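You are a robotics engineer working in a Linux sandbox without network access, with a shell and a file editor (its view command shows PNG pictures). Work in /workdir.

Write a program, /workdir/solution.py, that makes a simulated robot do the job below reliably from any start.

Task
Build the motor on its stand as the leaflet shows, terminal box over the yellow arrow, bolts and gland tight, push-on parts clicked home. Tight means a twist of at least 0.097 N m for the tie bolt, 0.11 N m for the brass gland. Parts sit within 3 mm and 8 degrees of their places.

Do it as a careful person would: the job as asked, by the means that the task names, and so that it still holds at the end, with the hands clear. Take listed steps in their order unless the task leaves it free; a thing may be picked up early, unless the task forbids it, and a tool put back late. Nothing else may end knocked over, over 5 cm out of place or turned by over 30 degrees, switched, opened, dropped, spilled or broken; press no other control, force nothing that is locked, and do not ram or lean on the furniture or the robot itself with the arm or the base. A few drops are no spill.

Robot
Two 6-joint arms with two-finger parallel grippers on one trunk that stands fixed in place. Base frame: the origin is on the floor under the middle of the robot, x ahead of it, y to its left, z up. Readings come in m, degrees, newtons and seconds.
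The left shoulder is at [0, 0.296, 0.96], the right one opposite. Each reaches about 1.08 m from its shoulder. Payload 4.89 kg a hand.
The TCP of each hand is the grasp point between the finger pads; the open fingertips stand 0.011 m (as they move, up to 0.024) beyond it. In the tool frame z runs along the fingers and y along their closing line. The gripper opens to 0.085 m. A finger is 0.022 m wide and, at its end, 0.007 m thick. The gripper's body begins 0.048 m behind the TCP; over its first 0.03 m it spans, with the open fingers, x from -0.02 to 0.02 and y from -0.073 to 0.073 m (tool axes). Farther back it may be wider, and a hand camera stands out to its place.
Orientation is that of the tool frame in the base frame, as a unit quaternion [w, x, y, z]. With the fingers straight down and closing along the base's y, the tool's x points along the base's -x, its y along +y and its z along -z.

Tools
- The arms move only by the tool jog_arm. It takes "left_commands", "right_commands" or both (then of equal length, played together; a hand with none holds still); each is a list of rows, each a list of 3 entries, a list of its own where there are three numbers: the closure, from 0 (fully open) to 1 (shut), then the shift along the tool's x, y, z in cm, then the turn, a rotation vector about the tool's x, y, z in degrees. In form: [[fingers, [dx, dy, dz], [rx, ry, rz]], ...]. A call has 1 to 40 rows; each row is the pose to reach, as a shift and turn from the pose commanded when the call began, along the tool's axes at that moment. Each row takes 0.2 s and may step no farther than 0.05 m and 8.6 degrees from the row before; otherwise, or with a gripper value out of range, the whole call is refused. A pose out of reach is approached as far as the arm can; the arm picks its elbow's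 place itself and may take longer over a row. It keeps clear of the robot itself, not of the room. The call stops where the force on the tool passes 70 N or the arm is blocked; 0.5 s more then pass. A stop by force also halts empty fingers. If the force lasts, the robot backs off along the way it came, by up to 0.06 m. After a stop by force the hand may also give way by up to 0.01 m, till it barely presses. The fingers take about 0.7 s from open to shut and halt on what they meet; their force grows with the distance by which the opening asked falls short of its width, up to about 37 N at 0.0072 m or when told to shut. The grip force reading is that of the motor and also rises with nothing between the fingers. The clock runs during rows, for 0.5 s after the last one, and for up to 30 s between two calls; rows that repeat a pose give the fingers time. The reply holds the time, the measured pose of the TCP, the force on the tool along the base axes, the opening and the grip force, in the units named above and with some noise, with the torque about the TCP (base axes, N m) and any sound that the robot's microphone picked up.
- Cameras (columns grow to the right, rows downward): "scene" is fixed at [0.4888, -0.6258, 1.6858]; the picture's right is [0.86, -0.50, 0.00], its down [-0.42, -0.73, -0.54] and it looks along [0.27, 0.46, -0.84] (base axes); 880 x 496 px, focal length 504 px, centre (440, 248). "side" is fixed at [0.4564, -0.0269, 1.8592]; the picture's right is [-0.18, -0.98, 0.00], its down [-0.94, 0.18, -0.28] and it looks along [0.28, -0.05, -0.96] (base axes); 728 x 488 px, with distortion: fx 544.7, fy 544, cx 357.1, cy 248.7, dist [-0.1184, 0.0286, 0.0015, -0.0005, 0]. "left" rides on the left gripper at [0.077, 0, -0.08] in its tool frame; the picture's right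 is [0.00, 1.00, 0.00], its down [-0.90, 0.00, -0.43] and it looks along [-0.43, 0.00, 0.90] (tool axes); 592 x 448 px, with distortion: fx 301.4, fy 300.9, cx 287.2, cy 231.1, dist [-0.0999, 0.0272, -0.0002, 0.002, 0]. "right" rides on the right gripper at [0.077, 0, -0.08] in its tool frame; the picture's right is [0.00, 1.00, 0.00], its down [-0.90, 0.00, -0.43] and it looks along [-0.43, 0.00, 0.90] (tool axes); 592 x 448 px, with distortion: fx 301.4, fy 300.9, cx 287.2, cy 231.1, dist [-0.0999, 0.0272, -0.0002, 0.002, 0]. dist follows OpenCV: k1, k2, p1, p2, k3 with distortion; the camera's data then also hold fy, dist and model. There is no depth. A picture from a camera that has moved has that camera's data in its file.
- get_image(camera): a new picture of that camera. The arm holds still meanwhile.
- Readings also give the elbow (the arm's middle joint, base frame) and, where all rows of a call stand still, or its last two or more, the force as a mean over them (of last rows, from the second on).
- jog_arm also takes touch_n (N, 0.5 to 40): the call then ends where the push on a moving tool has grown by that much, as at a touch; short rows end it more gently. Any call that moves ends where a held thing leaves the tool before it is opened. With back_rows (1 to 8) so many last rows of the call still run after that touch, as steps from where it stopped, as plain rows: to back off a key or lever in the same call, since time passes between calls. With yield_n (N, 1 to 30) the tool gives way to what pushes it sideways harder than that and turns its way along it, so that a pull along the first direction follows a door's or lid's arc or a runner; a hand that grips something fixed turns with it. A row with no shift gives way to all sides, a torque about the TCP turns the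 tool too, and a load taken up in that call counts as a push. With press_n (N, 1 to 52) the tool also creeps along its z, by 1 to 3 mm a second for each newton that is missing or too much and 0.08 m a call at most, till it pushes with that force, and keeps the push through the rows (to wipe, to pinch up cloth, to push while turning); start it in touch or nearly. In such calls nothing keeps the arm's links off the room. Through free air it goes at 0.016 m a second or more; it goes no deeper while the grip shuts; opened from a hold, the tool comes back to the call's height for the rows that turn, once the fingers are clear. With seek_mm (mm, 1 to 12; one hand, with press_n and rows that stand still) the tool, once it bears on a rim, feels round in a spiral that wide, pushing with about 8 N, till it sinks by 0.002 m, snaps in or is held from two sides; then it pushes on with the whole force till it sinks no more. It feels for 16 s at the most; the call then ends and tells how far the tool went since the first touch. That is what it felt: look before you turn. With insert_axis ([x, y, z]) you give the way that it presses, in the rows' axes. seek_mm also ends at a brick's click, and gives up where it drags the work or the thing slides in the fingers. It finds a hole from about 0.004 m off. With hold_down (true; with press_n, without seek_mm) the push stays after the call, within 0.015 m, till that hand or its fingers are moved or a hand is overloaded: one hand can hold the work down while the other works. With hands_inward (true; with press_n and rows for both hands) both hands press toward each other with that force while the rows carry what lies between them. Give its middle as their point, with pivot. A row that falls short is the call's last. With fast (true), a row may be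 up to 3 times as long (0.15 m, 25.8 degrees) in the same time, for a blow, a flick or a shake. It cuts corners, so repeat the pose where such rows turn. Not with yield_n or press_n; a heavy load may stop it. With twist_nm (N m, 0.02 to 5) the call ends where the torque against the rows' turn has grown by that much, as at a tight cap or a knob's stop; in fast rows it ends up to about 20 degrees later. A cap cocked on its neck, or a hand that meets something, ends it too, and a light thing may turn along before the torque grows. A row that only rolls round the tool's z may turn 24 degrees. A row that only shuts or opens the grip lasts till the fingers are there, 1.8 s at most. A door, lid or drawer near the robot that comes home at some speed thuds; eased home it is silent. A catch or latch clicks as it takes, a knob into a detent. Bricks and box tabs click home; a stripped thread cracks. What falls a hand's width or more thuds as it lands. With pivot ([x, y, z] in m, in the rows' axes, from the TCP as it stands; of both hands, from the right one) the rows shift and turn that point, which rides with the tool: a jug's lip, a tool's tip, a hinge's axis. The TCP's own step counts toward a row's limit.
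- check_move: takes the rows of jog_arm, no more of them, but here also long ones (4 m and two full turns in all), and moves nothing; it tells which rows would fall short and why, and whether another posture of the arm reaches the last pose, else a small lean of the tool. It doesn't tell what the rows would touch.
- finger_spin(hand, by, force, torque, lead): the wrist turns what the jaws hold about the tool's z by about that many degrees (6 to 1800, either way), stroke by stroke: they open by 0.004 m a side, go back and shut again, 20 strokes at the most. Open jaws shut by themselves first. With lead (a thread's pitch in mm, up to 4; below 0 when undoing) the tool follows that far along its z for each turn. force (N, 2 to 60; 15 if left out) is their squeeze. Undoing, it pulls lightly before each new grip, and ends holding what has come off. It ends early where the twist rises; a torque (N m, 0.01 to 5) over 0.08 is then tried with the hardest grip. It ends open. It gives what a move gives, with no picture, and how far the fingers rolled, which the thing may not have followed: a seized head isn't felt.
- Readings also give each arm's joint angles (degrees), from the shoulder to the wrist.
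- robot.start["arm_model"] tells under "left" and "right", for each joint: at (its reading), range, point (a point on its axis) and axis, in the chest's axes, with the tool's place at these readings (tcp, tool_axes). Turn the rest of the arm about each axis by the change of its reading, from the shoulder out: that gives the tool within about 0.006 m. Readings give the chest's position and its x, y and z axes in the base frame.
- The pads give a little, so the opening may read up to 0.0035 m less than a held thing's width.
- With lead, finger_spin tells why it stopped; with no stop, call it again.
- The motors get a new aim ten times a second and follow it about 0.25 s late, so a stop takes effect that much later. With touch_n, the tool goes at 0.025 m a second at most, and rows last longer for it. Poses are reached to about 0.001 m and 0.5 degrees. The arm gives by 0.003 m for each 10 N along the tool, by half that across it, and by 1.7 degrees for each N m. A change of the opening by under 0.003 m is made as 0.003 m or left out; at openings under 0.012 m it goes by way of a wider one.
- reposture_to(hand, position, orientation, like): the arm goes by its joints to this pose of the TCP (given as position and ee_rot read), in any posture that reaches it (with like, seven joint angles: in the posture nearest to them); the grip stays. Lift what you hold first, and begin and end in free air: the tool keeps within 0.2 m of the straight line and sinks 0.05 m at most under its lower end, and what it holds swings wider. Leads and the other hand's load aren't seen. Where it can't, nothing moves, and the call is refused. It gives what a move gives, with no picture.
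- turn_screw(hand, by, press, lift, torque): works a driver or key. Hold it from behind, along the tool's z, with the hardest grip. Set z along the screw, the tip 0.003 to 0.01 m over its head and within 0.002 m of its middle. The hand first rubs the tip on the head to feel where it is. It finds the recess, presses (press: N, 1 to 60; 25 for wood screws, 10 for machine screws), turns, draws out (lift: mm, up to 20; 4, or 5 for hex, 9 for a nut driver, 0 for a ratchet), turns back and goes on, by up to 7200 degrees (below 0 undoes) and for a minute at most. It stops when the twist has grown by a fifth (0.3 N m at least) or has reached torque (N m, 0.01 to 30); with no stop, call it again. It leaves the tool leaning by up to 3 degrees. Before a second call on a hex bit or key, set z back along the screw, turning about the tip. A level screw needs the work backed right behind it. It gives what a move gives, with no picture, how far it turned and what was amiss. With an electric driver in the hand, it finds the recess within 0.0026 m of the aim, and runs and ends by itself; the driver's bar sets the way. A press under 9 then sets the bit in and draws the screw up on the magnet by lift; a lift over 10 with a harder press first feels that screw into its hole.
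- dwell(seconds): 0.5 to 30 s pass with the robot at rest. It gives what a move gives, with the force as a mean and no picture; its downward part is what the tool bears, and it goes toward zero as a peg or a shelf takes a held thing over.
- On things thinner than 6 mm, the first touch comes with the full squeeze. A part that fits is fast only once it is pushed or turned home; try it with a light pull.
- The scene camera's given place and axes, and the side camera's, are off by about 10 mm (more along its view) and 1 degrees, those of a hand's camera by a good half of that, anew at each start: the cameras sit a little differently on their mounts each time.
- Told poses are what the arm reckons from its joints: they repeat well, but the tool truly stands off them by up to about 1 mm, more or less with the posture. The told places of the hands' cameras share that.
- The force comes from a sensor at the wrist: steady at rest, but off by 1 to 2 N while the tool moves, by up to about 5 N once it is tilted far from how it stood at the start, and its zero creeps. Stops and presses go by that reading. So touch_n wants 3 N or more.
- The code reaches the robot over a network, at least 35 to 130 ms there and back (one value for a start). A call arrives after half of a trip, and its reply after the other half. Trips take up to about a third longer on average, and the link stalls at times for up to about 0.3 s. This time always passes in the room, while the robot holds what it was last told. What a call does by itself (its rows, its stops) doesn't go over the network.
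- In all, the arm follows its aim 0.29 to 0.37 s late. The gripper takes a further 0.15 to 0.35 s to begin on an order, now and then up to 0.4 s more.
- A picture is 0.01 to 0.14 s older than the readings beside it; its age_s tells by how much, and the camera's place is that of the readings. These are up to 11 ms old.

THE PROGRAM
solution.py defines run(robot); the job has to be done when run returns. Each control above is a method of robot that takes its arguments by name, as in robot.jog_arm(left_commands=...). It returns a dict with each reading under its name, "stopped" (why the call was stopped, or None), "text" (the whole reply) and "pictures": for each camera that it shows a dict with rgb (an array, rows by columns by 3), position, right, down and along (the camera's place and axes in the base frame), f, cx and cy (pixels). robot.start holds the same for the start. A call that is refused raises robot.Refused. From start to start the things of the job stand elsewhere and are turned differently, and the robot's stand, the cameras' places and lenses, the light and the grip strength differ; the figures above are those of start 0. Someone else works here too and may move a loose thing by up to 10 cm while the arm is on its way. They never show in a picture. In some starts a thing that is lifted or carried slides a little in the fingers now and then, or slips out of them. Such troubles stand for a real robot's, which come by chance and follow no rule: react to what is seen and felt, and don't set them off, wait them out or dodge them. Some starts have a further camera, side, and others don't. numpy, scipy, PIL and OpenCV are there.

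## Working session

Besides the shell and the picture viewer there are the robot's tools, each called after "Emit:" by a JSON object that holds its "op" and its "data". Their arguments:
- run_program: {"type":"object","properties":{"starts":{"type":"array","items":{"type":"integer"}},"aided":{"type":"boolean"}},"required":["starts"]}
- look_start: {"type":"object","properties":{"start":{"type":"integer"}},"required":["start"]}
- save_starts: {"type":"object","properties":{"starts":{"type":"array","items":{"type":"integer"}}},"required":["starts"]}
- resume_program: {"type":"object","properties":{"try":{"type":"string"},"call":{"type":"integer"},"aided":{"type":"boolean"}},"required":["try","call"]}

Start 0 reads:
t: 0.0
left_position: [0.5593, 0.0311, 1.0284]
left_ee_rot: [-0.001, 0.0, 1.0, 0.0]
left_force: [0.0, 0.0, 0.0]
left_wrist_torque: [0.0, 0.0, 0.0]
left_opening: 0.0853
left_grip_force: 0.0
left_joint angles: [25.7, 18.9, 0.0, 84.5, 103.4, 90.0, 25.7]
left_elbow: [0.1809, 0.3541, 1.362]
right_position: [0.5466, -0.5412, 0.9919]
right_ee_rot: [0.001, 0.0, 1.0, 0.0]
right_force: [0.0, 0.0, 0.0]
right_wrist_torque: [0.0, 0.0, 0.0]
right_opening: 0.0853
right_grip_force: 0.0
right_joint angles: [-29.5, 2.9, 0.0, 109.7, 112.7, 90.0, -29.5]
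right_elbow: [0.082, -0.424, 1.3839]
chest position: [0.0002, 0.0, 0.9601]
chest axes: [[1.0, 0.0, 0.0], [0.0, 1.0, 0.0], [0.0, 0.0, 1.0]]
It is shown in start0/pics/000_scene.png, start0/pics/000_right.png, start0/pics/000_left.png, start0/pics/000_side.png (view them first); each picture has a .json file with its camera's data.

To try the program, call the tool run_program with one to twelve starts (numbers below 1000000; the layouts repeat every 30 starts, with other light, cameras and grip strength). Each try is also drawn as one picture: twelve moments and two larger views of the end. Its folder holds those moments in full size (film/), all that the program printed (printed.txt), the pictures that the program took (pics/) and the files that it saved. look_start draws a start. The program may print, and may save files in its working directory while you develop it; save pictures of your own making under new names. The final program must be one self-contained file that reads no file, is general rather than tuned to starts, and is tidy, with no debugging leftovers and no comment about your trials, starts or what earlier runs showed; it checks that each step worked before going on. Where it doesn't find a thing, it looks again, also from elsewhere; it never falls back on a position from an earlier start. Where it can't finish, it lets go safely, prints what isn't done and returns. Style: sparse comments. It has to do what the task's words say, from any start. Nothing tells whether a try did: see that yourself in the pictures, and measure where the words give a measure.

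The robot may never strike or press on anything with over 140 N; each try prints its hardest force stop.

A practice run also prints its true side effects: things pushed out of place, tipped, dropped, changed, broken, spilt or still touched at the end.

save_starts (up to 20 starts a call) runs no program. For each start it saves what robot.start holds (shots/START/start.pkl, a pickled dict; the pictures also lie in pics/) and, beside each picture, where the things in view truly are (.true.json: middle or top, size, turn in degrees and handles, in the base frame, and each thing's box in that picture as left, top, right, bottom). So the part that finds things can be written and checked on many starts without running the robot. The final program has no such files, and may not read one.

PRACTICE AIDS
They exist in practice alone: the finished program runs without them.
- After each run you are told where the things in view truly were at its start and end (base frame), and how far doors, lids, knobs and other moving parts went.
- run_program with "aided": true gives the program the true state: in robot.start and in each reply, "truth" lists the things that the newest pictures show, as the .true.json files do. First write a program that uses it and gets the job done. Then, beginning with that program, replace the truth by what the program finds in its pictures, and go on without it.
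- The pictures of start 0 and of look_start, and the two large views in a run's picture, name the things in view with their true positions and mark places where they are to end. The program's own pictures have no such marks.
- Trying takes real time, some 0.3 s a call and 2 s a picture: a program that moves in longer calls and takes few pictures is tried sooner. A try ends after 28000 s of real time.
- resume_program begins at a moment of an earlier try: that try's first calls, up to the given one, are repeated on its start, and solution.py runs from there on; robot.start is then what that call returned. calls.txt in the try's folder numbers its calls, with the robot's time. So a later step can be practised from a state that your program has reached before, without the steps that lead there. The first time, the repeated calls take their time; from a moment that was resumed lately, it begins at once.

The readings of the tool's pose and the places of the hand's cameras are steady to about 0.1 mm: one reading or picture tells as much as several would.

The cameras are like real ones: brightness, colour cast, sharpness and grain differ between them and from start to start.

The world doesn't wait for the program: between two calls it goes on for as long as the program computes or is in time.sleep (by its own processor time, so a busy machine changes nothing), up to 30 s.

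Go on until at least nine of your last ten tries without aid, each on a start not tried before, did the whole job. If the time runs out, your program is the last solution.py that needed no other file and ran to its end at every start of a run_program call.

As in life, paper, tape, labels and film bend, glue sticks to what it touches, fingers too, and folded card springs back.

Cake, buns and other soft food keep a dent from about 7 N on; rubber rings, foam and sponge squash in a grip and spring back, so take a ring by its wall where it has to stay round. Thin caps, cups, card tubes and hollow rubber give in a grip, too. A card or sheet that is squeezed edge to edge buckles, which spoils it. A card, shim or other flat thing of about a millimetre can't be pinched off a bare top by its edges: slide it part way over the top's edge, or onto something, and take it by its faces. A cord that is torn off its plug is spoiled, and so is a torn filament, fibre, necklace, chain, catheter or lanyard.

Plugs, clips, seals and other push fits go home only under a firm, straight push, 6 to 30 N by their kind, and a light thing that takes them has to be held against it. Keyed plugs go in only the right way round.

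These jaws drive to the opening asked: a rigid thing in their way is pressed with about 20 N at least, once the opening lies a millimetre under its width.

```bash
cd /workdir; ls -laR . | head -60; nproc; free -g; python3 -c "import cv2, scipy, numpy; print(cv2.__version__, scipy.__version__, numpy.__version__)"; python3 --version
```

```text
.:
total 16
drwxr-xr-x  4 agent agent 4096 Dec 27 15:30 .
drwxr-xr-x 22 root  root  4096 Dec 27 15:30 ..
drwxr-xr-x  2 agent agent 4096 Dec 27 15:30 pics
drwxr-xr-x  3 agent agent 4096 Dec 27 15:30 start0

./pics:
total 8
drwxr-xr-x 2 agent agent 4096 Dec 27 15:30 .
drwxr-xr-x 4 agent agent 4096 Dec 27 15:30 ..

./start0:
total 12
drwxr-xr-x 3 agent agent 4096 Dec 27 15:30 .
drwxr-xr-x 4 agent agent 4096 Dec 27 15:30 ..
drwxr-xr-x 2 agent agent 4096 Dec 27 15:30 pics

./start0/pics:
total 1788
drwxr-xr-x 2 agent agent   4096 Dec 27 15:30 .
drwxr-xr-x 3 agent agent   4096 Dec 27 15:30 ..
-rw-r--r-- 1 agent agent    271 Jan  1  1970 000_left.json
-rw-r--r-- 1 agent agent 342743 Jan  1  1970 000_left.png
-rw-r--r-- 1 agent agent    272 Jan  1  1970 000_right.json
-rw-r--r-- 1 agent agent 369234 Jan  1  1970 000_right.png
-rw-r--r-- 1 agent agent    198 Jan  1  1970 000_scene.json
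-rw-r--r-- 1 agent agent 613538 Jan  1  1970 000_scene.png
-rw-r--r-- 1 agent agent    278 Jan  1  1970 000_side.json
-rw-r--r-- 1 agent agent 474422 Jan  1  1970 000_side.png
2
               total        used        free      shared  buff/cache   available
Mem:               3           0           3           0           0           3
Swap:              0           0           0
4.12.0 1.16.1 2.3.5
Python 3.13.15
```

View /workdir/start0/pics/000_scene.png

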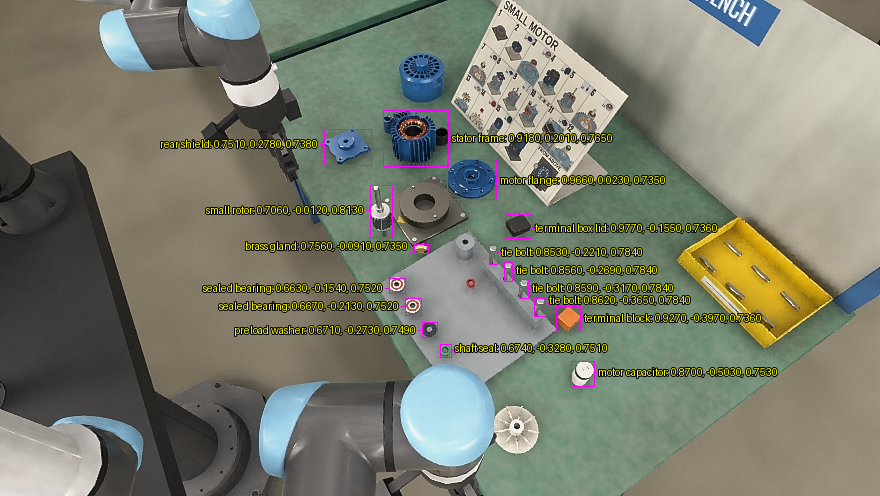

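View /workdir/start0/pics/000_side.png

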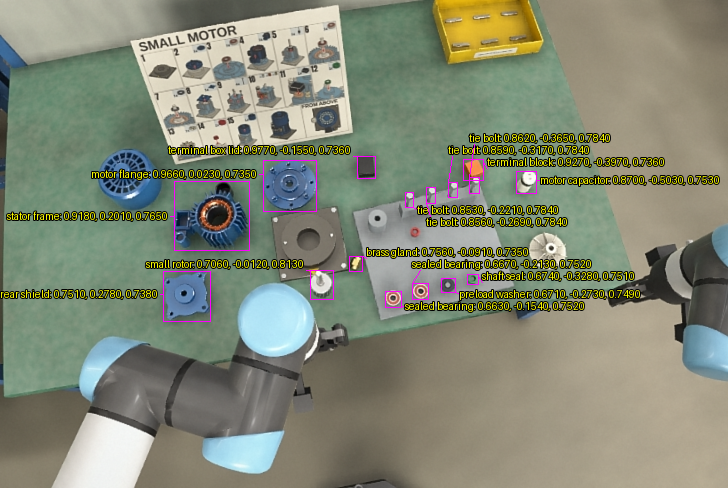

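View /workdir/start0/pics/000_left.png

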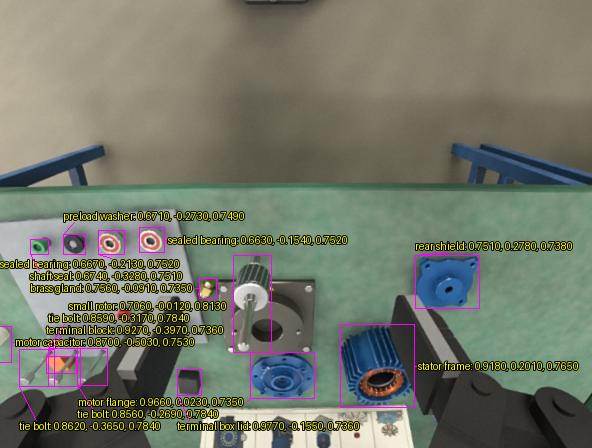

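View /workdir/start0/pics/000_right.png

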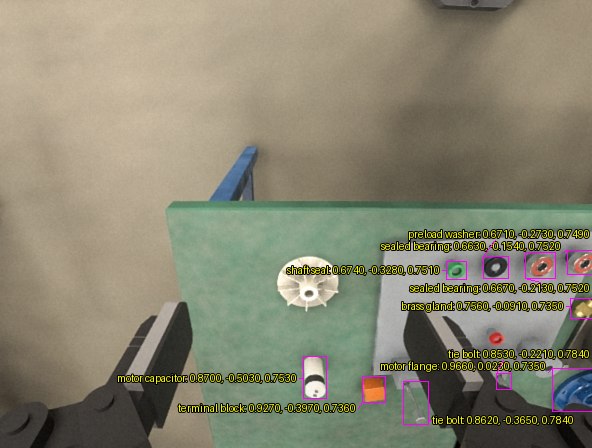

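Emit:
{"op": "save_starts", "data": {"starts": [0,1,2,3,4,5,6,7,8,9,10,11,12,13,14,15,16,17,18,19]}}

```text
shots/0: start.pkl, pics/000_scene.true.json, pics/000_right.true.json, pics/000_left.true.json, pics/000_side.true.json
shots/1: start.pkl, pics/000_scene.true.json, pics/000_right.true.json, pics/000_left.true.json, pics/000_side.true.json
shots/2: start.pkl, pics/000_scene.true.json, pics/000_right.true.json, pics/000_left.true.json, pics/000_side.true.json
shots/3: start.pkl, pics/000_scene.true.json, pics/000_right.true.json, pics/000_left.true.json, pics/000_side.true.json
shots/4: start.pkl, pics/000_scene.true.json, pics/000_right.true.json, pics/000_left.true.json, pics/000_side.true.json
shots/5: start.pkl, pics/000_scene.true.json, pics/000_right.true.json, pics/000_left.true.json, pics/000_side.true.json
shots/6: start.pkl, pics/000_scene.true.json, pics/000_right.true.json, pics/000_left.true.json, pics/000_side.true.json
shots/7: start.pkl, pics/000_scene.true.json, pics/000_right.true.json, pics/000_left.true.json, pics/000_side.true.json
shots/8: start.pkl, pics/000_scene.true.json, pics/000_right.true.json, pics/000_left.true.json, pics/000_side.true.json
shots/9: start.pkl, pics/000_scene.true.json, pics/000_right.true.json, pics/000_left.true.json, pics/000_side.true.json
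shots/10: start.pkl, pics/000_scene.true.json, pics/000_right.true.json, pics/000_left.true.json, pics/000_side.true.json
shots/11: start.pkl, pics/000_scene.true.json, pics/000_right.true.json, pics/000_left.true.json, pics/000_side.true.json
shots/12: start.pkl, pics/000_scene.true.json, pics/000_right.true.json, pics/000_left.true.json, pics/000_side.true.json
shots/13: start.pkl, pics/000_scene.true.json, pics/000_right.true.json, pics/000_left.true.json, pics/000_side.true.json
shots/14: start.pkl, pics/000_scene.true.json, pics/000_right.true.json, pics/000_left.true.json, pics/000_side.true.json
shots/15: start.pkl, pics/000_scene.true.json, pics/000_right.true.json, pics/000_left.true.json, pics/000_side.true.json
shots/16: start.pkl, pics/000_scene.true.json, pics/000_right.true.json, pics/000_left.true.json, pics/000_side.true.json
shots/17: start.pkl, pics/000_scene.true.json, pics/000_right.true.json, pics/000_left.true.json, pics/000_side.true.json
shots/18: start.pkl, pics/000_scene.true.json, pics/000_right.true.json, pics/000_left.true.json, pics/000_side.true.json
shots/19: start.pkl, pics/000_scene.true.json, pics/000_right.true.json, pics/000_left.true.json, pics/000_side.true.json
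```

```bash
cd /workdir; cat start0/pics/*.json; ls -R shots | head -40
```

```text
{"position": [0.4828, 0.0304, 1.1089], "right": [0.001, 1.0, 0.001], "down": [0.9034, -0.0013, 0.4288], "along": [0.4288, 0.0005, -0.9034], "f": 301.4, "cx": 287.2, "cy": 231.1, "fy": 300.9, "dist": [-0.0999, 0.0272, -0.0002, 0.002, 0], "model": "radial", "age_s": 0.116}{"position": [0.4701, -0.5414, 1.0732], "right": [-0.0001, 1.0, -0.0], "down": [0.9021, 0.0001, 0.4315], "along": [0.4315, 0.0001, -0.9021], "f": 301.4, "cx": 287.2, "cy": 231.1, "fy": 300.9, "dist": [-0.0999, 0.0272, -0.0002, 0.002, 0], "model": "radial", "age_s": 0.094}{"position": [0.4888, -0.6258, 1.6858], "right": [0.8642, -0.5032, 0.0], "down": [-0.425, -0.7299, -0.5353], "along": [0.2694, 0.4626, -0.8447], "f": 504.1, "cx": 440.0, "cy": 248.0, "age_s": 0.121}{"position": [0.4564, -0.0269, 1.8592], "right": [-0.183, -0.9831, 0.0], "down": [-0.9437, 0.1757, -0.2803], "along": [0.2755, -0.0513, -0.9599], "f": 544.7, "cx": 357.1, "cy": 248.7, "fy": 544.0, "dist": [-0.1184, 0.0286, 0.0015, -0.0005, 0], "model": "radial", "age_s": 0.106}shots:
0
1
10
11
12
13
14
15
16
17
18
19
2
3
4
5
6
7
8
9

shots/0:
pics
start.pkl

shots/0/pics:
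000_left.json
000_left.png
000_left.true.json
000_right.json
000_right.png
000_right.true.json
000_scene.json
000_scene.png
000_scene.true.json
000_side.json
000_side.png
000_side.true.json
```

Emit:
{"op": "save_starts", "data": {"starts": [20,21,22,23,24,25,26,27,28,29]}}

```text
shots/20: start.pkl, pics/000_scene.true.json, pics/000_right.true.json, pics/000_left.true.json, pics/000_side.true.json
shots/21: start.pkl, pics/000_scene.true.json, pics/000_right.true.json, pics/000_left.true.json, pics/000_side.true.json
shots/22: start.pkl, pics/000_scene.true.json, pics/000_right.true.json, pics/000_left.true.json, pics/000_side.true.json
shots/23: start.pkl, pics/000_scene.true.json, pics/000_right.true.json, pics/000_left.true.json, pics/000_side.true.json
shots/24: start.pkl, pics/000_scene.true.json, pics/000_right.true.json, pics/000_left.true.json, pics/000_side.true.json
shots/25: start.pkl, pics/000_scene.true.json, pics/000_right.true.json, pics/000_left.true.json, pics/000_side.true.json
shots/26: start.pkl, pics/000_scene.true.json, pics/000_right.true.json, pics/000_left.true.json, pics/000_side.true.json
shots/27: start.pkl, pics/000_scene.true.json, pics/000_right.true.json, pics/000_left.true.json, pics/000_side.true.json
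shots/28: start.pkl, pics/000_scene.true.json, pics/000_right.true.json, pics/000_left.true.json, pics/000_side.true.json
shots/29: start.pkl, pics/000_scene.true.json, pics/000_right.true.json, pics/000_left.true.json, pics/000_side.true.json
```

```bash
cd /workdir; cat shots/0/pics/000_scene.true.json; echo; python3 -c "
import pickle
d=pickle.load(open('shots/0/start.pkl','rb'))
for k,v in d.items():
    if k=='pictures':
        for c,p in v.items(): print(c,{a:(b if a!='rgb' else b.shape) for a,b in p.items()})
    else: print(k,repr(v))
"
```

```text
{"time_s": 0.0, "things": [{"name": "motor flange", "centre": [0.966, 0.023, 0.735], "size": [0.12, 0.12, 0.02], "yaw": 176.0, "tilt": 0, "foot_top_z": [0.725, 0.745], "box": [447, 159, 496, 199]}, {"name": "stator frame", "centre": [0.918, 0.201, 0.765], "size": [0.146, 0.153, 0.08], "yaw": 170.0, "tilt": 0, "foot_top_z": [0.725, 0.805], "box": [383, 110, 448, 166]}, {"name": "rear shield", "centre": [0.751, 0.278, 0.738], "size": [0.096, 0.096, 0.026], "yaw": 91.0, "tilt": 0, "foot_top_z": [0.725, 0.751], "box": [324, 129, 371, 165]}, {"name": "small rotor", "centre": [0.706, -0.012, 0.813], "size": [0.044, 0.044, 0.175], "yaw": -164.0, "tilt": 0, "foot_top_z": [0.725, 0.9], "box": [370, 185, 392, 237]}, {"name": "sealed bearing", "centre": [0.663, -0.154, 0.752], "size": [0.032, 0.032, 0.01], "yaw": -86.0, "tilt": 0, "foot_top_z": [0.747, 0.757], "box": [389, 278, 405, 293]}, {"name": "sealed bearing", "centre": [0.667, -0.213, 0.752], "size": [0.032, 0.032, 0.01], "yaw": -86.0, "tilt": 0, "foot_top_z": [0.747, 0.757], "box": [405, 298, 421, 315]}, {"name": "preload washer", "centre": [0.671, -0.273, 0.749], "size": [0.03, 0.03, 0.004], "yaw": -86.0, "tilt": 0, "foot_top_z": [0.747, 0.751], "box": [422, 322, 437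, 337]}, {"name": "shaft seal", "centre": [0.674, -0.328, 0.751], "size": [0.022, 0.022, 0.008], "yaw": -86.0, "tilt": 0, "foot_top_z": [0.747, 0.755], "box": [440, 344, 451, 357]}, {"name": "motor capacitor", "centre": [0.87, -0.503, 0.753], "size": [0.03, 0.03, 0.056], "yaw": 171.0, "tilt": 0, "foot_top_z": [0.725, 0.781], "box": [571, 361, 594, 386]}, {"name": "terminal block", "centre": [0.927, -0.397, 0.736], "size": [0.032, 0.022, 0.034], "yaw": 101.0, "tilt": 90, "foot_top_z": [0.725, 0.747], "box": [556, 306, 580, 331]}, {"name": "tie bolt", "centre": [0.853, -0.221, 0.784], "size": [0.015, 0.013, 0.099], "yaw": -86.0, "tilt": 0, "foot_top_z": [0.735, 0.834], "box": [489, 245, 497, 264]}, {"name": "tie bolt", "centre": [0.856, -0.269, 0.784], "size": [0.015, 0.013, 0.099], "yaw": -86.0, "tilt": 0, "foot_top_z": [0.735, 0.834], "box": [504, 262, 512, 281]}, {"name": "tie bolt", "centre": [0.859, -0.317, 0.784], "size": [0.015, 0.013, 0.099], "yaw": -86.0, "tilt": 0, "foot_top_z": [0.735, 0.834], "box": [519, 279, 528, 298]}, {"name": "tie bolt", "centre": [0.862, -0.365, 0.784], "size": [0.015, 0.013, 0.099], "yaw": -86.0, "tilt": 0, "foot_top_z": [0.735, 0.834], "box": [534, 298, 545, 316]}, {"name": "brass gland", "centre": [0.756, -0.091, 0.735], "size": [0.023, 0.02, 0.031], "yaw": -121.0, "tilt": 90, "foot_top_z": [0.72, 0.75], "box": [414, 244, 428, 253]}, {"name": "terminal box lid", "centre": [0.977, -0.155, 0.736], "size": [0.044, 0.036, 0.022], "yaw": -5.0, "tilt": 0, "foot_top_z": [0.725, 0.747], "box": [505, 214, 531, 238]}]}
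stopped None
text 't: 0.0\nleft_position: [0.5593, 0.0311, 1.0284]\nleft_ee_rot: [-0.001, 0.0, 1.0, 0.0]\nleft_force: [0.0, 0.0, 0.0]\nleft_wrist_torque: [0.0, 0.0, 0.0]\nleft_opening: 0.0853\nleft_grip_force: 0.0\nleft_joint angles: [25.7, 18.9, 0.0, 84.5, 103.4, 90.0, 25.7]\nleft_elbow: [0.1809, 0.3541, 1.362]\nright_position: [0.5466, -0.5412, 0.9919]\nright_ee_rot: [0.001, 0.0, 1.0, 0.0]\nright_force: [0.0, 0.0, 0.0]\nright_wrist_torque: [0.0, 0.0, 0.0]\nright_opening: 0.0853\nright_grip_force: 0.0\nright_joint angles: [-29.5, 2.9, 0.0, 109.7, 112.7, 90.0, -29.5]\nright_elbow: [0.082, -0.424, 1.3839]\nchest position: [0.0002, 0.0, 0.9601]\nchest axes: [[1.0, 0.0, 0.0], [0.0, 1.0, 0.0], [0.0, 0.0, 1.0]]'
t 0.0
left_position [0.5593, 0.0311, 1.0284]
left_ee_rot [-0.001, 0.0, 1.0, 0.0]
left_force [0.0, 0.0, 0.0]
left_wrist_torque [0.0, 0.0, 0.0]
left_opening 0.0853
left_grip_force 0.0
left_joint angles [25.7, 18.9, 0.0, 84.5, 103.4, 90.0, 25.7]
left_elbow [0.1809, 0.3541, 1.362]
right_position [0.5466, -0.5412, 0.9919]
right_ee_rot [0.001, 0.0, 1.0, 0.0]
right_force [0.0, 0.0, 0.0]
right_wrist_torque [0.0, 0.0, 0.0]
right_opening 0.0853
right_grip_force 0.0
right_joint angles [-29.5, 2.9, 0.0, 109.7, 112.7, 90.0, -29.5]
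right_elbow [0.082, -0.424, 1.3839]
chest position [0.0002, 0.0, 0.9601]
chest axes [[1.0, 0.0, 0.0], [0.0, 1.0, 0.0], [0.0, 0.0, 1.0]]
scene {'position': array([ 0.4888, -0.6258,  1.6858]), 'right': array([ 0.8642, -0.5032,  0.    ]), 'down': array([-0.425 , -0.7299, -0.5353]), 'along': array([ 0.2694,  0.4626, -0.8447]), 'f': 504.1, 'cx': 440.0, 'cy': 248.0, 'age_s': 0.121, 'rgb': (496, 880, 3)}
right {'position': array([ 0.4701, -0.5414,  1.0732]), 'right': array([-1.e-04,  1.e+00, -0.e+00]), 'down': array([9.021e-01, 1.000e-04, 4.315e-01]), 'along': array([ 4.315e-01,  1.000e-04, -9.021e-01]), 'f': 301.4, 'cx': 287.2, 'cy': 231.1, 'fy': 300.9, 'dist': array([-0.0999,  0.0272, -0.0002,  0.002 ,  0.    ]), 'model': 'radial', 'age_s': 0.094, 'rgb': (448, 592, 3)}
left {'position': array([0.4828, 0.0304, 1.1089]), 'right': array([0.001, 1.   , 0.001]), 'down': array([ 0.9034, -0.0013,  0.4288]), 'along': array([ 4.288e-01,  5.000e-04, -9.034e-01]), 'f': 301.4, 'cx': 287.2, 'cy': 231.1, 'fy': 300.9, 'dist': array([-0.0999,  0.0272, -0.0002,  0.002 ,  0.    ]), 'model': 'radial', 'age_s': 0.116, 'rgb': (448, 592, 3)}
side {'position': array([ 0.4564, -0.0269,  1.8592]), 'right': array([-0.183 , -0.9831,  0.    ]), 'down': array([-0.9437,  0.1757, -0.2803]), 'along': array([ 0.2755, -0.0513, -0.9599]), 'f': 544.7, 'cx': 357.1, 'cy': 248.7, 'fy': 544.0, 'dist': array([-0.1184,  0.0286,  0.0015, -0.0005,  0.    ]), 'model': 'radial', 'age_s': 0.106, 'rgb': (488, 728, 3)}
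arm_model {'left': {'at': [25.69, 18.93, 0.0, 84.54, 103.37, 89.98, 25.67], 'range': [[-170.0, 170.0], [-95.0, 112.0], [0.0, 0.0], [2.0, 164.0], [-66.0, 273.0], [-170.0, 170.0], [-175.0, 175.0]], 'point': [[0.06, 0.42, 0.0], [0.0002, 0.2956, 0.0], [0.0002, 0.2956, 0.0], [0.1812, 0.3539, 0.402], [0.5248, 0.1887, 0.3107], [0.4697, 0.0742, 0.3107], [0.5596, 0.0309, 0.2105]], 'axis': [[0.0, 0.0, -1.0], [0.4335, 0.9012, 0.0], [0.0, 0.0, 0.0], [0.4335, 0.9012, 0.0], [-0.4335, -0.9012, 0.0], [0.9012, -0.4335, -0.0018], [0.0018, -0.0004, 1.0]], 'slides': [False, False, False, False, False, False, False], 'tcp': [0.5594, 0.031, 0.0684], 'tool_axes': [[-1.0, 0.0004, 0.0018], [0.0004, 1.0, 0.0004], [-0.0018, 0.0004, -1.0]]}, 'right': {'at': [-29.48, 2.87, 0.0, 109.74, 112.7, 89.99, -29.51], 'range': [[-170.0, 170.0], [-95.0, 112.0], [0.0, 0.0], [2.0, 164.0], [-66.0, 273.0], [-170.0, 170.0], [-175.0, 175.0]], 'point': [[0.06, -0.42, 0.0], [0.1279, -0.2999, 0.0], [0.1279, -0.2999, 0.0], [0.082, -0.4244, 0.4245], [0.397, -0.6025, 0.2737], [0.4595, -0.4919, 0.2737], [0.5467, -0.5412, 0.1739]], 'axis': [[0.0, 0.0, 1.0], [0.4921, 0.8706, 0.0], [0.0, 0.0, 0.0], [0.4921, 0.8706, 0.0], [-0.4921, -0.8706, 0.0], [-0.8706, 0.4921, -0.0015], [0.0014, -0.0006, -1.0]], 'slides': [False, False, False, False, False, False, False], 'tcp': [0.5469, -0.5412, 0.0318], 'tool_axes': [[-1.0, -0.0005, -0.0014], [-0.0005, 1.0, -0.0006], [0.0014, -0.0006, -1.0]]}}
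```

```bash
cd /workdir; mkdir -p tmp; python3 -c "
import pickle, cv2, numpy as np
ims=[]
for s in range(30):
    d=pickle.load(open(f'shots/{s}/start.pkl','rb'))
    p=d['pictures']
    print(s,[ (c,p[c]['rgb'].shape[:2],round(p[c]['f'])) for c in p], d['left_position'],d['right_position'],d['chest position'], p['scene']['position'])
    im=cv2.resize(p['scene']['rgb'][...,::-1],(660,372)).copy()
    cv2.putText(im,str(s),(5,25),0,1,(0,0,255),2)
    ims.append(im)
for k in range(0,30,9):
    sub=ims[k:k+9]
    while len(sub)<9: sub.append(np.zeros_like(ims[0]))
    cv2.imwrite(f'tmp/sheet{k//9}.png',np.vstack([np.hstack(sub[i*3:i*3+3]) for i in range(3)]))
"
```

```text
0 [('scene', (496, 880), 504), ('right', (448, 592), 301), ('left', (448, 592), 301), ('side', (488, 728), 545)] [0.5593, 0.0311, 1.0284] [0.5466, -0.5412, 0.9919] [0.0002, 0.0, 0.9601] [ 0.4888 -0.6258  1.6858]
1 [('scene', (496, 880), 527), ('right', (448, 592), 301), ('left', (448, 592), 301), ('side', (488, 728), 502)] [0.6311, 0.1183, 1.0366] [0.579, -0.3307, 1.0448] [-0.0001, -0.0001, 0.9599] [ 0.6473 -0.5407  1.6343]
2 [('scene', (496, 880), 681), ('right', (448, 592), 301), ('left', (448, 592), 301), ('side', (488, 728), 454)] [0.6616, 0.3038, 1.0755] [0.6859, -0.2702, 1.0303] [-0.0001, 0.0001, 0.9599] [0.1646 0.9958 1.5617]
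3 [('scene', (496, 880), 430), ('right', (448, 592), 301), ('left', (448, 592), 301), ('side', (488, 728), 502)] [0.5745, 0.2462, 1.0209] [0.565, -0.2606, 1.0681] [0.0001, 0.0, 0.96] [0.5818 0.7586 1.6674]
4 [('scene', (496, 880), 538), ('right', (448, 592), 301), ('left', (448, 592), 301), ('side', (488, 728), 385)] [0.5572, 0.0583, 1.0256] [0.4616, -0.3921, 1.0294] [-0.0001, -0.0001, 0.96] [ 0.4899 -0.5529  1.6903]
5 [('scene', (496, 880), 661), ('right', (448, 592), 301), ('left', (448, 592), 301), ('side', (488, 728), 534)] [0.6346, 0.2729, 0.9935] [0.5368, -0.1638, 1.0154] [-0.0001, -0.0002, 0.96] [ 0.5142 -0.4022  1.7348]
6 [('scene', (496, 880), 483), ('right', (448, 592), 301), ('left', (448, 592), 301), ('side', (488, 728), 600)] [0.5339, 0.1708, 1.0159] [0.6962, -0.3667, 0.9888] [-0.0, 0.0, 0.9601] [ 0.7961 -0.4797  1.6636]
7 [('scene', (496, 880), 659), ('right', (448, 592), 301), ('left', (448, 592), 301), ('side', (488, 728), 569)] [0.5367, 0.162, 1.0221] [0.5586, -0.2926, 0.9864] [-0.0002, 0.0001, 0.9601] [ 0.6225 -0.7196  1.9588]
8 [('scene', (496, 880), 535), ('right', (448, 592), 301), ('left', (448, 592), 301), ('side', (488, 728), 512)] [0.7191, 0.345, 0.9824] [0.5914, -0.2745, 1.0055] [-0.0001, 0.0, 0.96] [ 0.9502 -0.674   1.3673]
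9 [('scene', (496, 880), 421), ('right', (448, 592), 301), ('left', (448, 592), 301), ('side', (488, 728), 501)] [0.5339, 0.2611, 1.0758] [0.4898, -0.2729, 1.0725] [0.0001, -0.0, 0.96] [0.5083 0.71   1.6441]
10 [('scene', (496, 880), 681), ('right', (448, 592), 301), ('left', (448, 592), 301), ('side', (488, 728), 442)] [0.6794, 0.3569, 1.08] [0.6277, -0.3094, 1.0111] [0.0, -0.0001, 0.96] [0.1916 0.7594 1.4188]
11 [('scene', (496, 880), 502), ('right', (448, 592), 301), ('left', (448, 592), 301), ('side', (488, 728), 507)] [0.5638, 0.2403, 1.0786] [0.5476, -0.3455, 1.0754] [-0.0, 0.0, 0.9601] [ 0.7573 -0.6522  1.6254]
12 [('scene', (496, 880), 576), ('right', (448, 592), 301), ('left', (448, 592), 301), ('side', (488, 728), 572)] [0.6926, 0.3067, 0.9774] [0.7005, -0.3044, 1.0371] [0.0001, -0.0001, 0.9599] [ 1.3135 -0.3083  1.6086]
13 [('scene', (496, 880), 515), ('right', (448, 592), 301), ('left', (448, 592), 301), ('side', (488, 728), 446)] [0.548, 0.1177, 0.9971] [0.4979, -0.3453, 1.0474] [-0.0, 0.0002, 0.96] [ 0.7224 -0.7376  1.4492]
14 [('scene', (496, 880), 555), ('right', (448, 592), 301), ('left', (448, 592), 301), ('side', (488, 728), 540)] [0.526, 0.1942, 1.0238] [0.5273, -0.1906, 0.9852] [-0.0, -0.0, 0.96] [ 0.575  -0.536   1.5591]
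15 [('scene', (496, 880), 639), ('right', (448, 592), 301), ('left', (448, 592), 301), ('side', (488, 728), 488)] [0.6961, 0.252, 1.0188] [0.681, -0.3562, 1.017] [-0.0001, -0.0, 0.9601] [1.431  0.0121 1.656 ]
16 [('scene', (496, 880), 681), ('right', (448, 592), 301), ('left', (448, 592), 301), ('side', (488, 728), 538)] [0.5821, 0.2795, 0.9988] [0.5877, -0.279, 1.0418] [-0.0002, -0.0, 0.9601] [ 0.5377 -0.6068  1.9937]
17 [('scene', (496, 880), 646), ('right', (448, 592), 301), ('left', (448, 592), 301), ('side', (488, 728), 561)] [0.5327, 0.1738, 1.0526] [0.6753, -0.3392, 0.9898] [-0.0001, 0.0, 0.96] [0.3986 1.0078 1.9666]
18 [('scene', (496, 880), 617), ('right', (448, 592), 301), ('left', (448, 592), 301), ('side', (488, 728), 504)] [0.6636, 0.3042, 1.0203] [0.6714, -0.3189, 1.0511] [-0.0001, -0.0, 0.9599] [ 1.3529 -0.1052  1.6829]
19 [('scene', (496, 880), 420), ('right', (448, 592), 301), ('left', (448, 592), 301), ('side', (488, 728), 522)] [0.5877, 0.1756, 1.0425] [0.6155, -0.3262, 0.9857] [0.0, 0.0001, 0.96] [0.5262 0.774  1.6189]
20 [('scene', (496, 880), 511), ('right', (448, 592), 301), ('left', (448, 592), 301), ('side', (488, 728), 508)] [0.6439, 0.0599, 0.9828] [0.5311, -0.3903, 1.0135] [0.0001, 0.0, 0.9601] [ 0.5938 -0.6694  1.6614]
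21 [('scene', (496, 880), 546), ('right', (448, 592), 301), ('left', (448, 592), 301), ('side', (488, 728), 443)] [0.6577, 0.1598, 0.9819] [0.5757, -0.4392, 1.0292] [0.0, 0.0, 0.9602] [ 1.0337 -0.515   1.6124]
22 [('scene', (496, 880), 610), ('right', (448, 592), 301), ('left', (448, 592), 301), ('side', (488, 728), 567)] [0.6271, 0.311, 0.9886] [0.618, -0.2472, 1.0204] [0.0, -0.0001, 0.9601] [1.3815 0.1942 1.714 ]
23 [('scene', (496, 880), 457), ('right', (448, 592), 301), ('left', (448, 592), 301), ('side', (488, 728), 541)] [0.5412, 0.2708, 1.02] [0.6804, -0.3967, 0.9848] [0.0002, 0.0001, 0.96] [0.6355 0.9246 1.404 ]
24 [('scene', (496, 880), 624), ('right', (448, 592), 301), ('left', (448, 592), 301), ('side', (488, 728), 572)] [0.527, 0.1916, 1.063] [0.5848, -0.2528, 1.0215] [0.0, 0.0, 0.9602] [0.7181 1.0036 1.8344]
25 [('scene', (496, 880), 579), ('right', (448, 592), 301), ('left', (448, 592), 301), ('side', (488, 728), 600)] [0.6825, 0.2648, 1.0576] [0.3841, -0.6136, 1.0207] [0.0, 0.0001, 0.9599] [ 0.6601 -0.8821  1.6655]
26 [('scene', (496, 880), 553), ('right', (448, 592), 301), ('left', (448, 592), 301), ('side', (488, 728), 503)] [0.679, 0.3219, 1.0312] [0.5164, -0.2173, 1.0753] [0.0, -0.0, 0.96] [ 0.5855 -0.6747  1.4351]
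27 [('scene', (496, 880), 640), ('right', (448, 592), 301), ('left', (448, 592), 301), ('side', (488, 728), 528)] [0.5794, 0.3159, 1.0638] [0.6192, -0.2427, 1.0735] [-0.0002, 0.0001, 0.9601] [ 0.2859 -0.137   1.7336]
28 [('scene', (496, 880), 454), ('right', (448, 592), 301), ('left', (448, 592), 301), ('side', (488, 728), 520)] [0.5389, 0.1531, 0.9931] [0.6559, -0.3379, 1.0264] [0.0001, -0.0, 0.96] [0.5545 0.76   1.5724]
29 [('scene', (496, 880), 676), ('right', (448, 592), 301), ('left', (448, 592), 301), ('side', (488, 728), 477)] [0.5686, 0.2803, 1.0236] [0.5224, -0.204, 1.0468] [-0.0, -0.0, 0.96] [ 0.5467 -0.7871  1.863 ]
```

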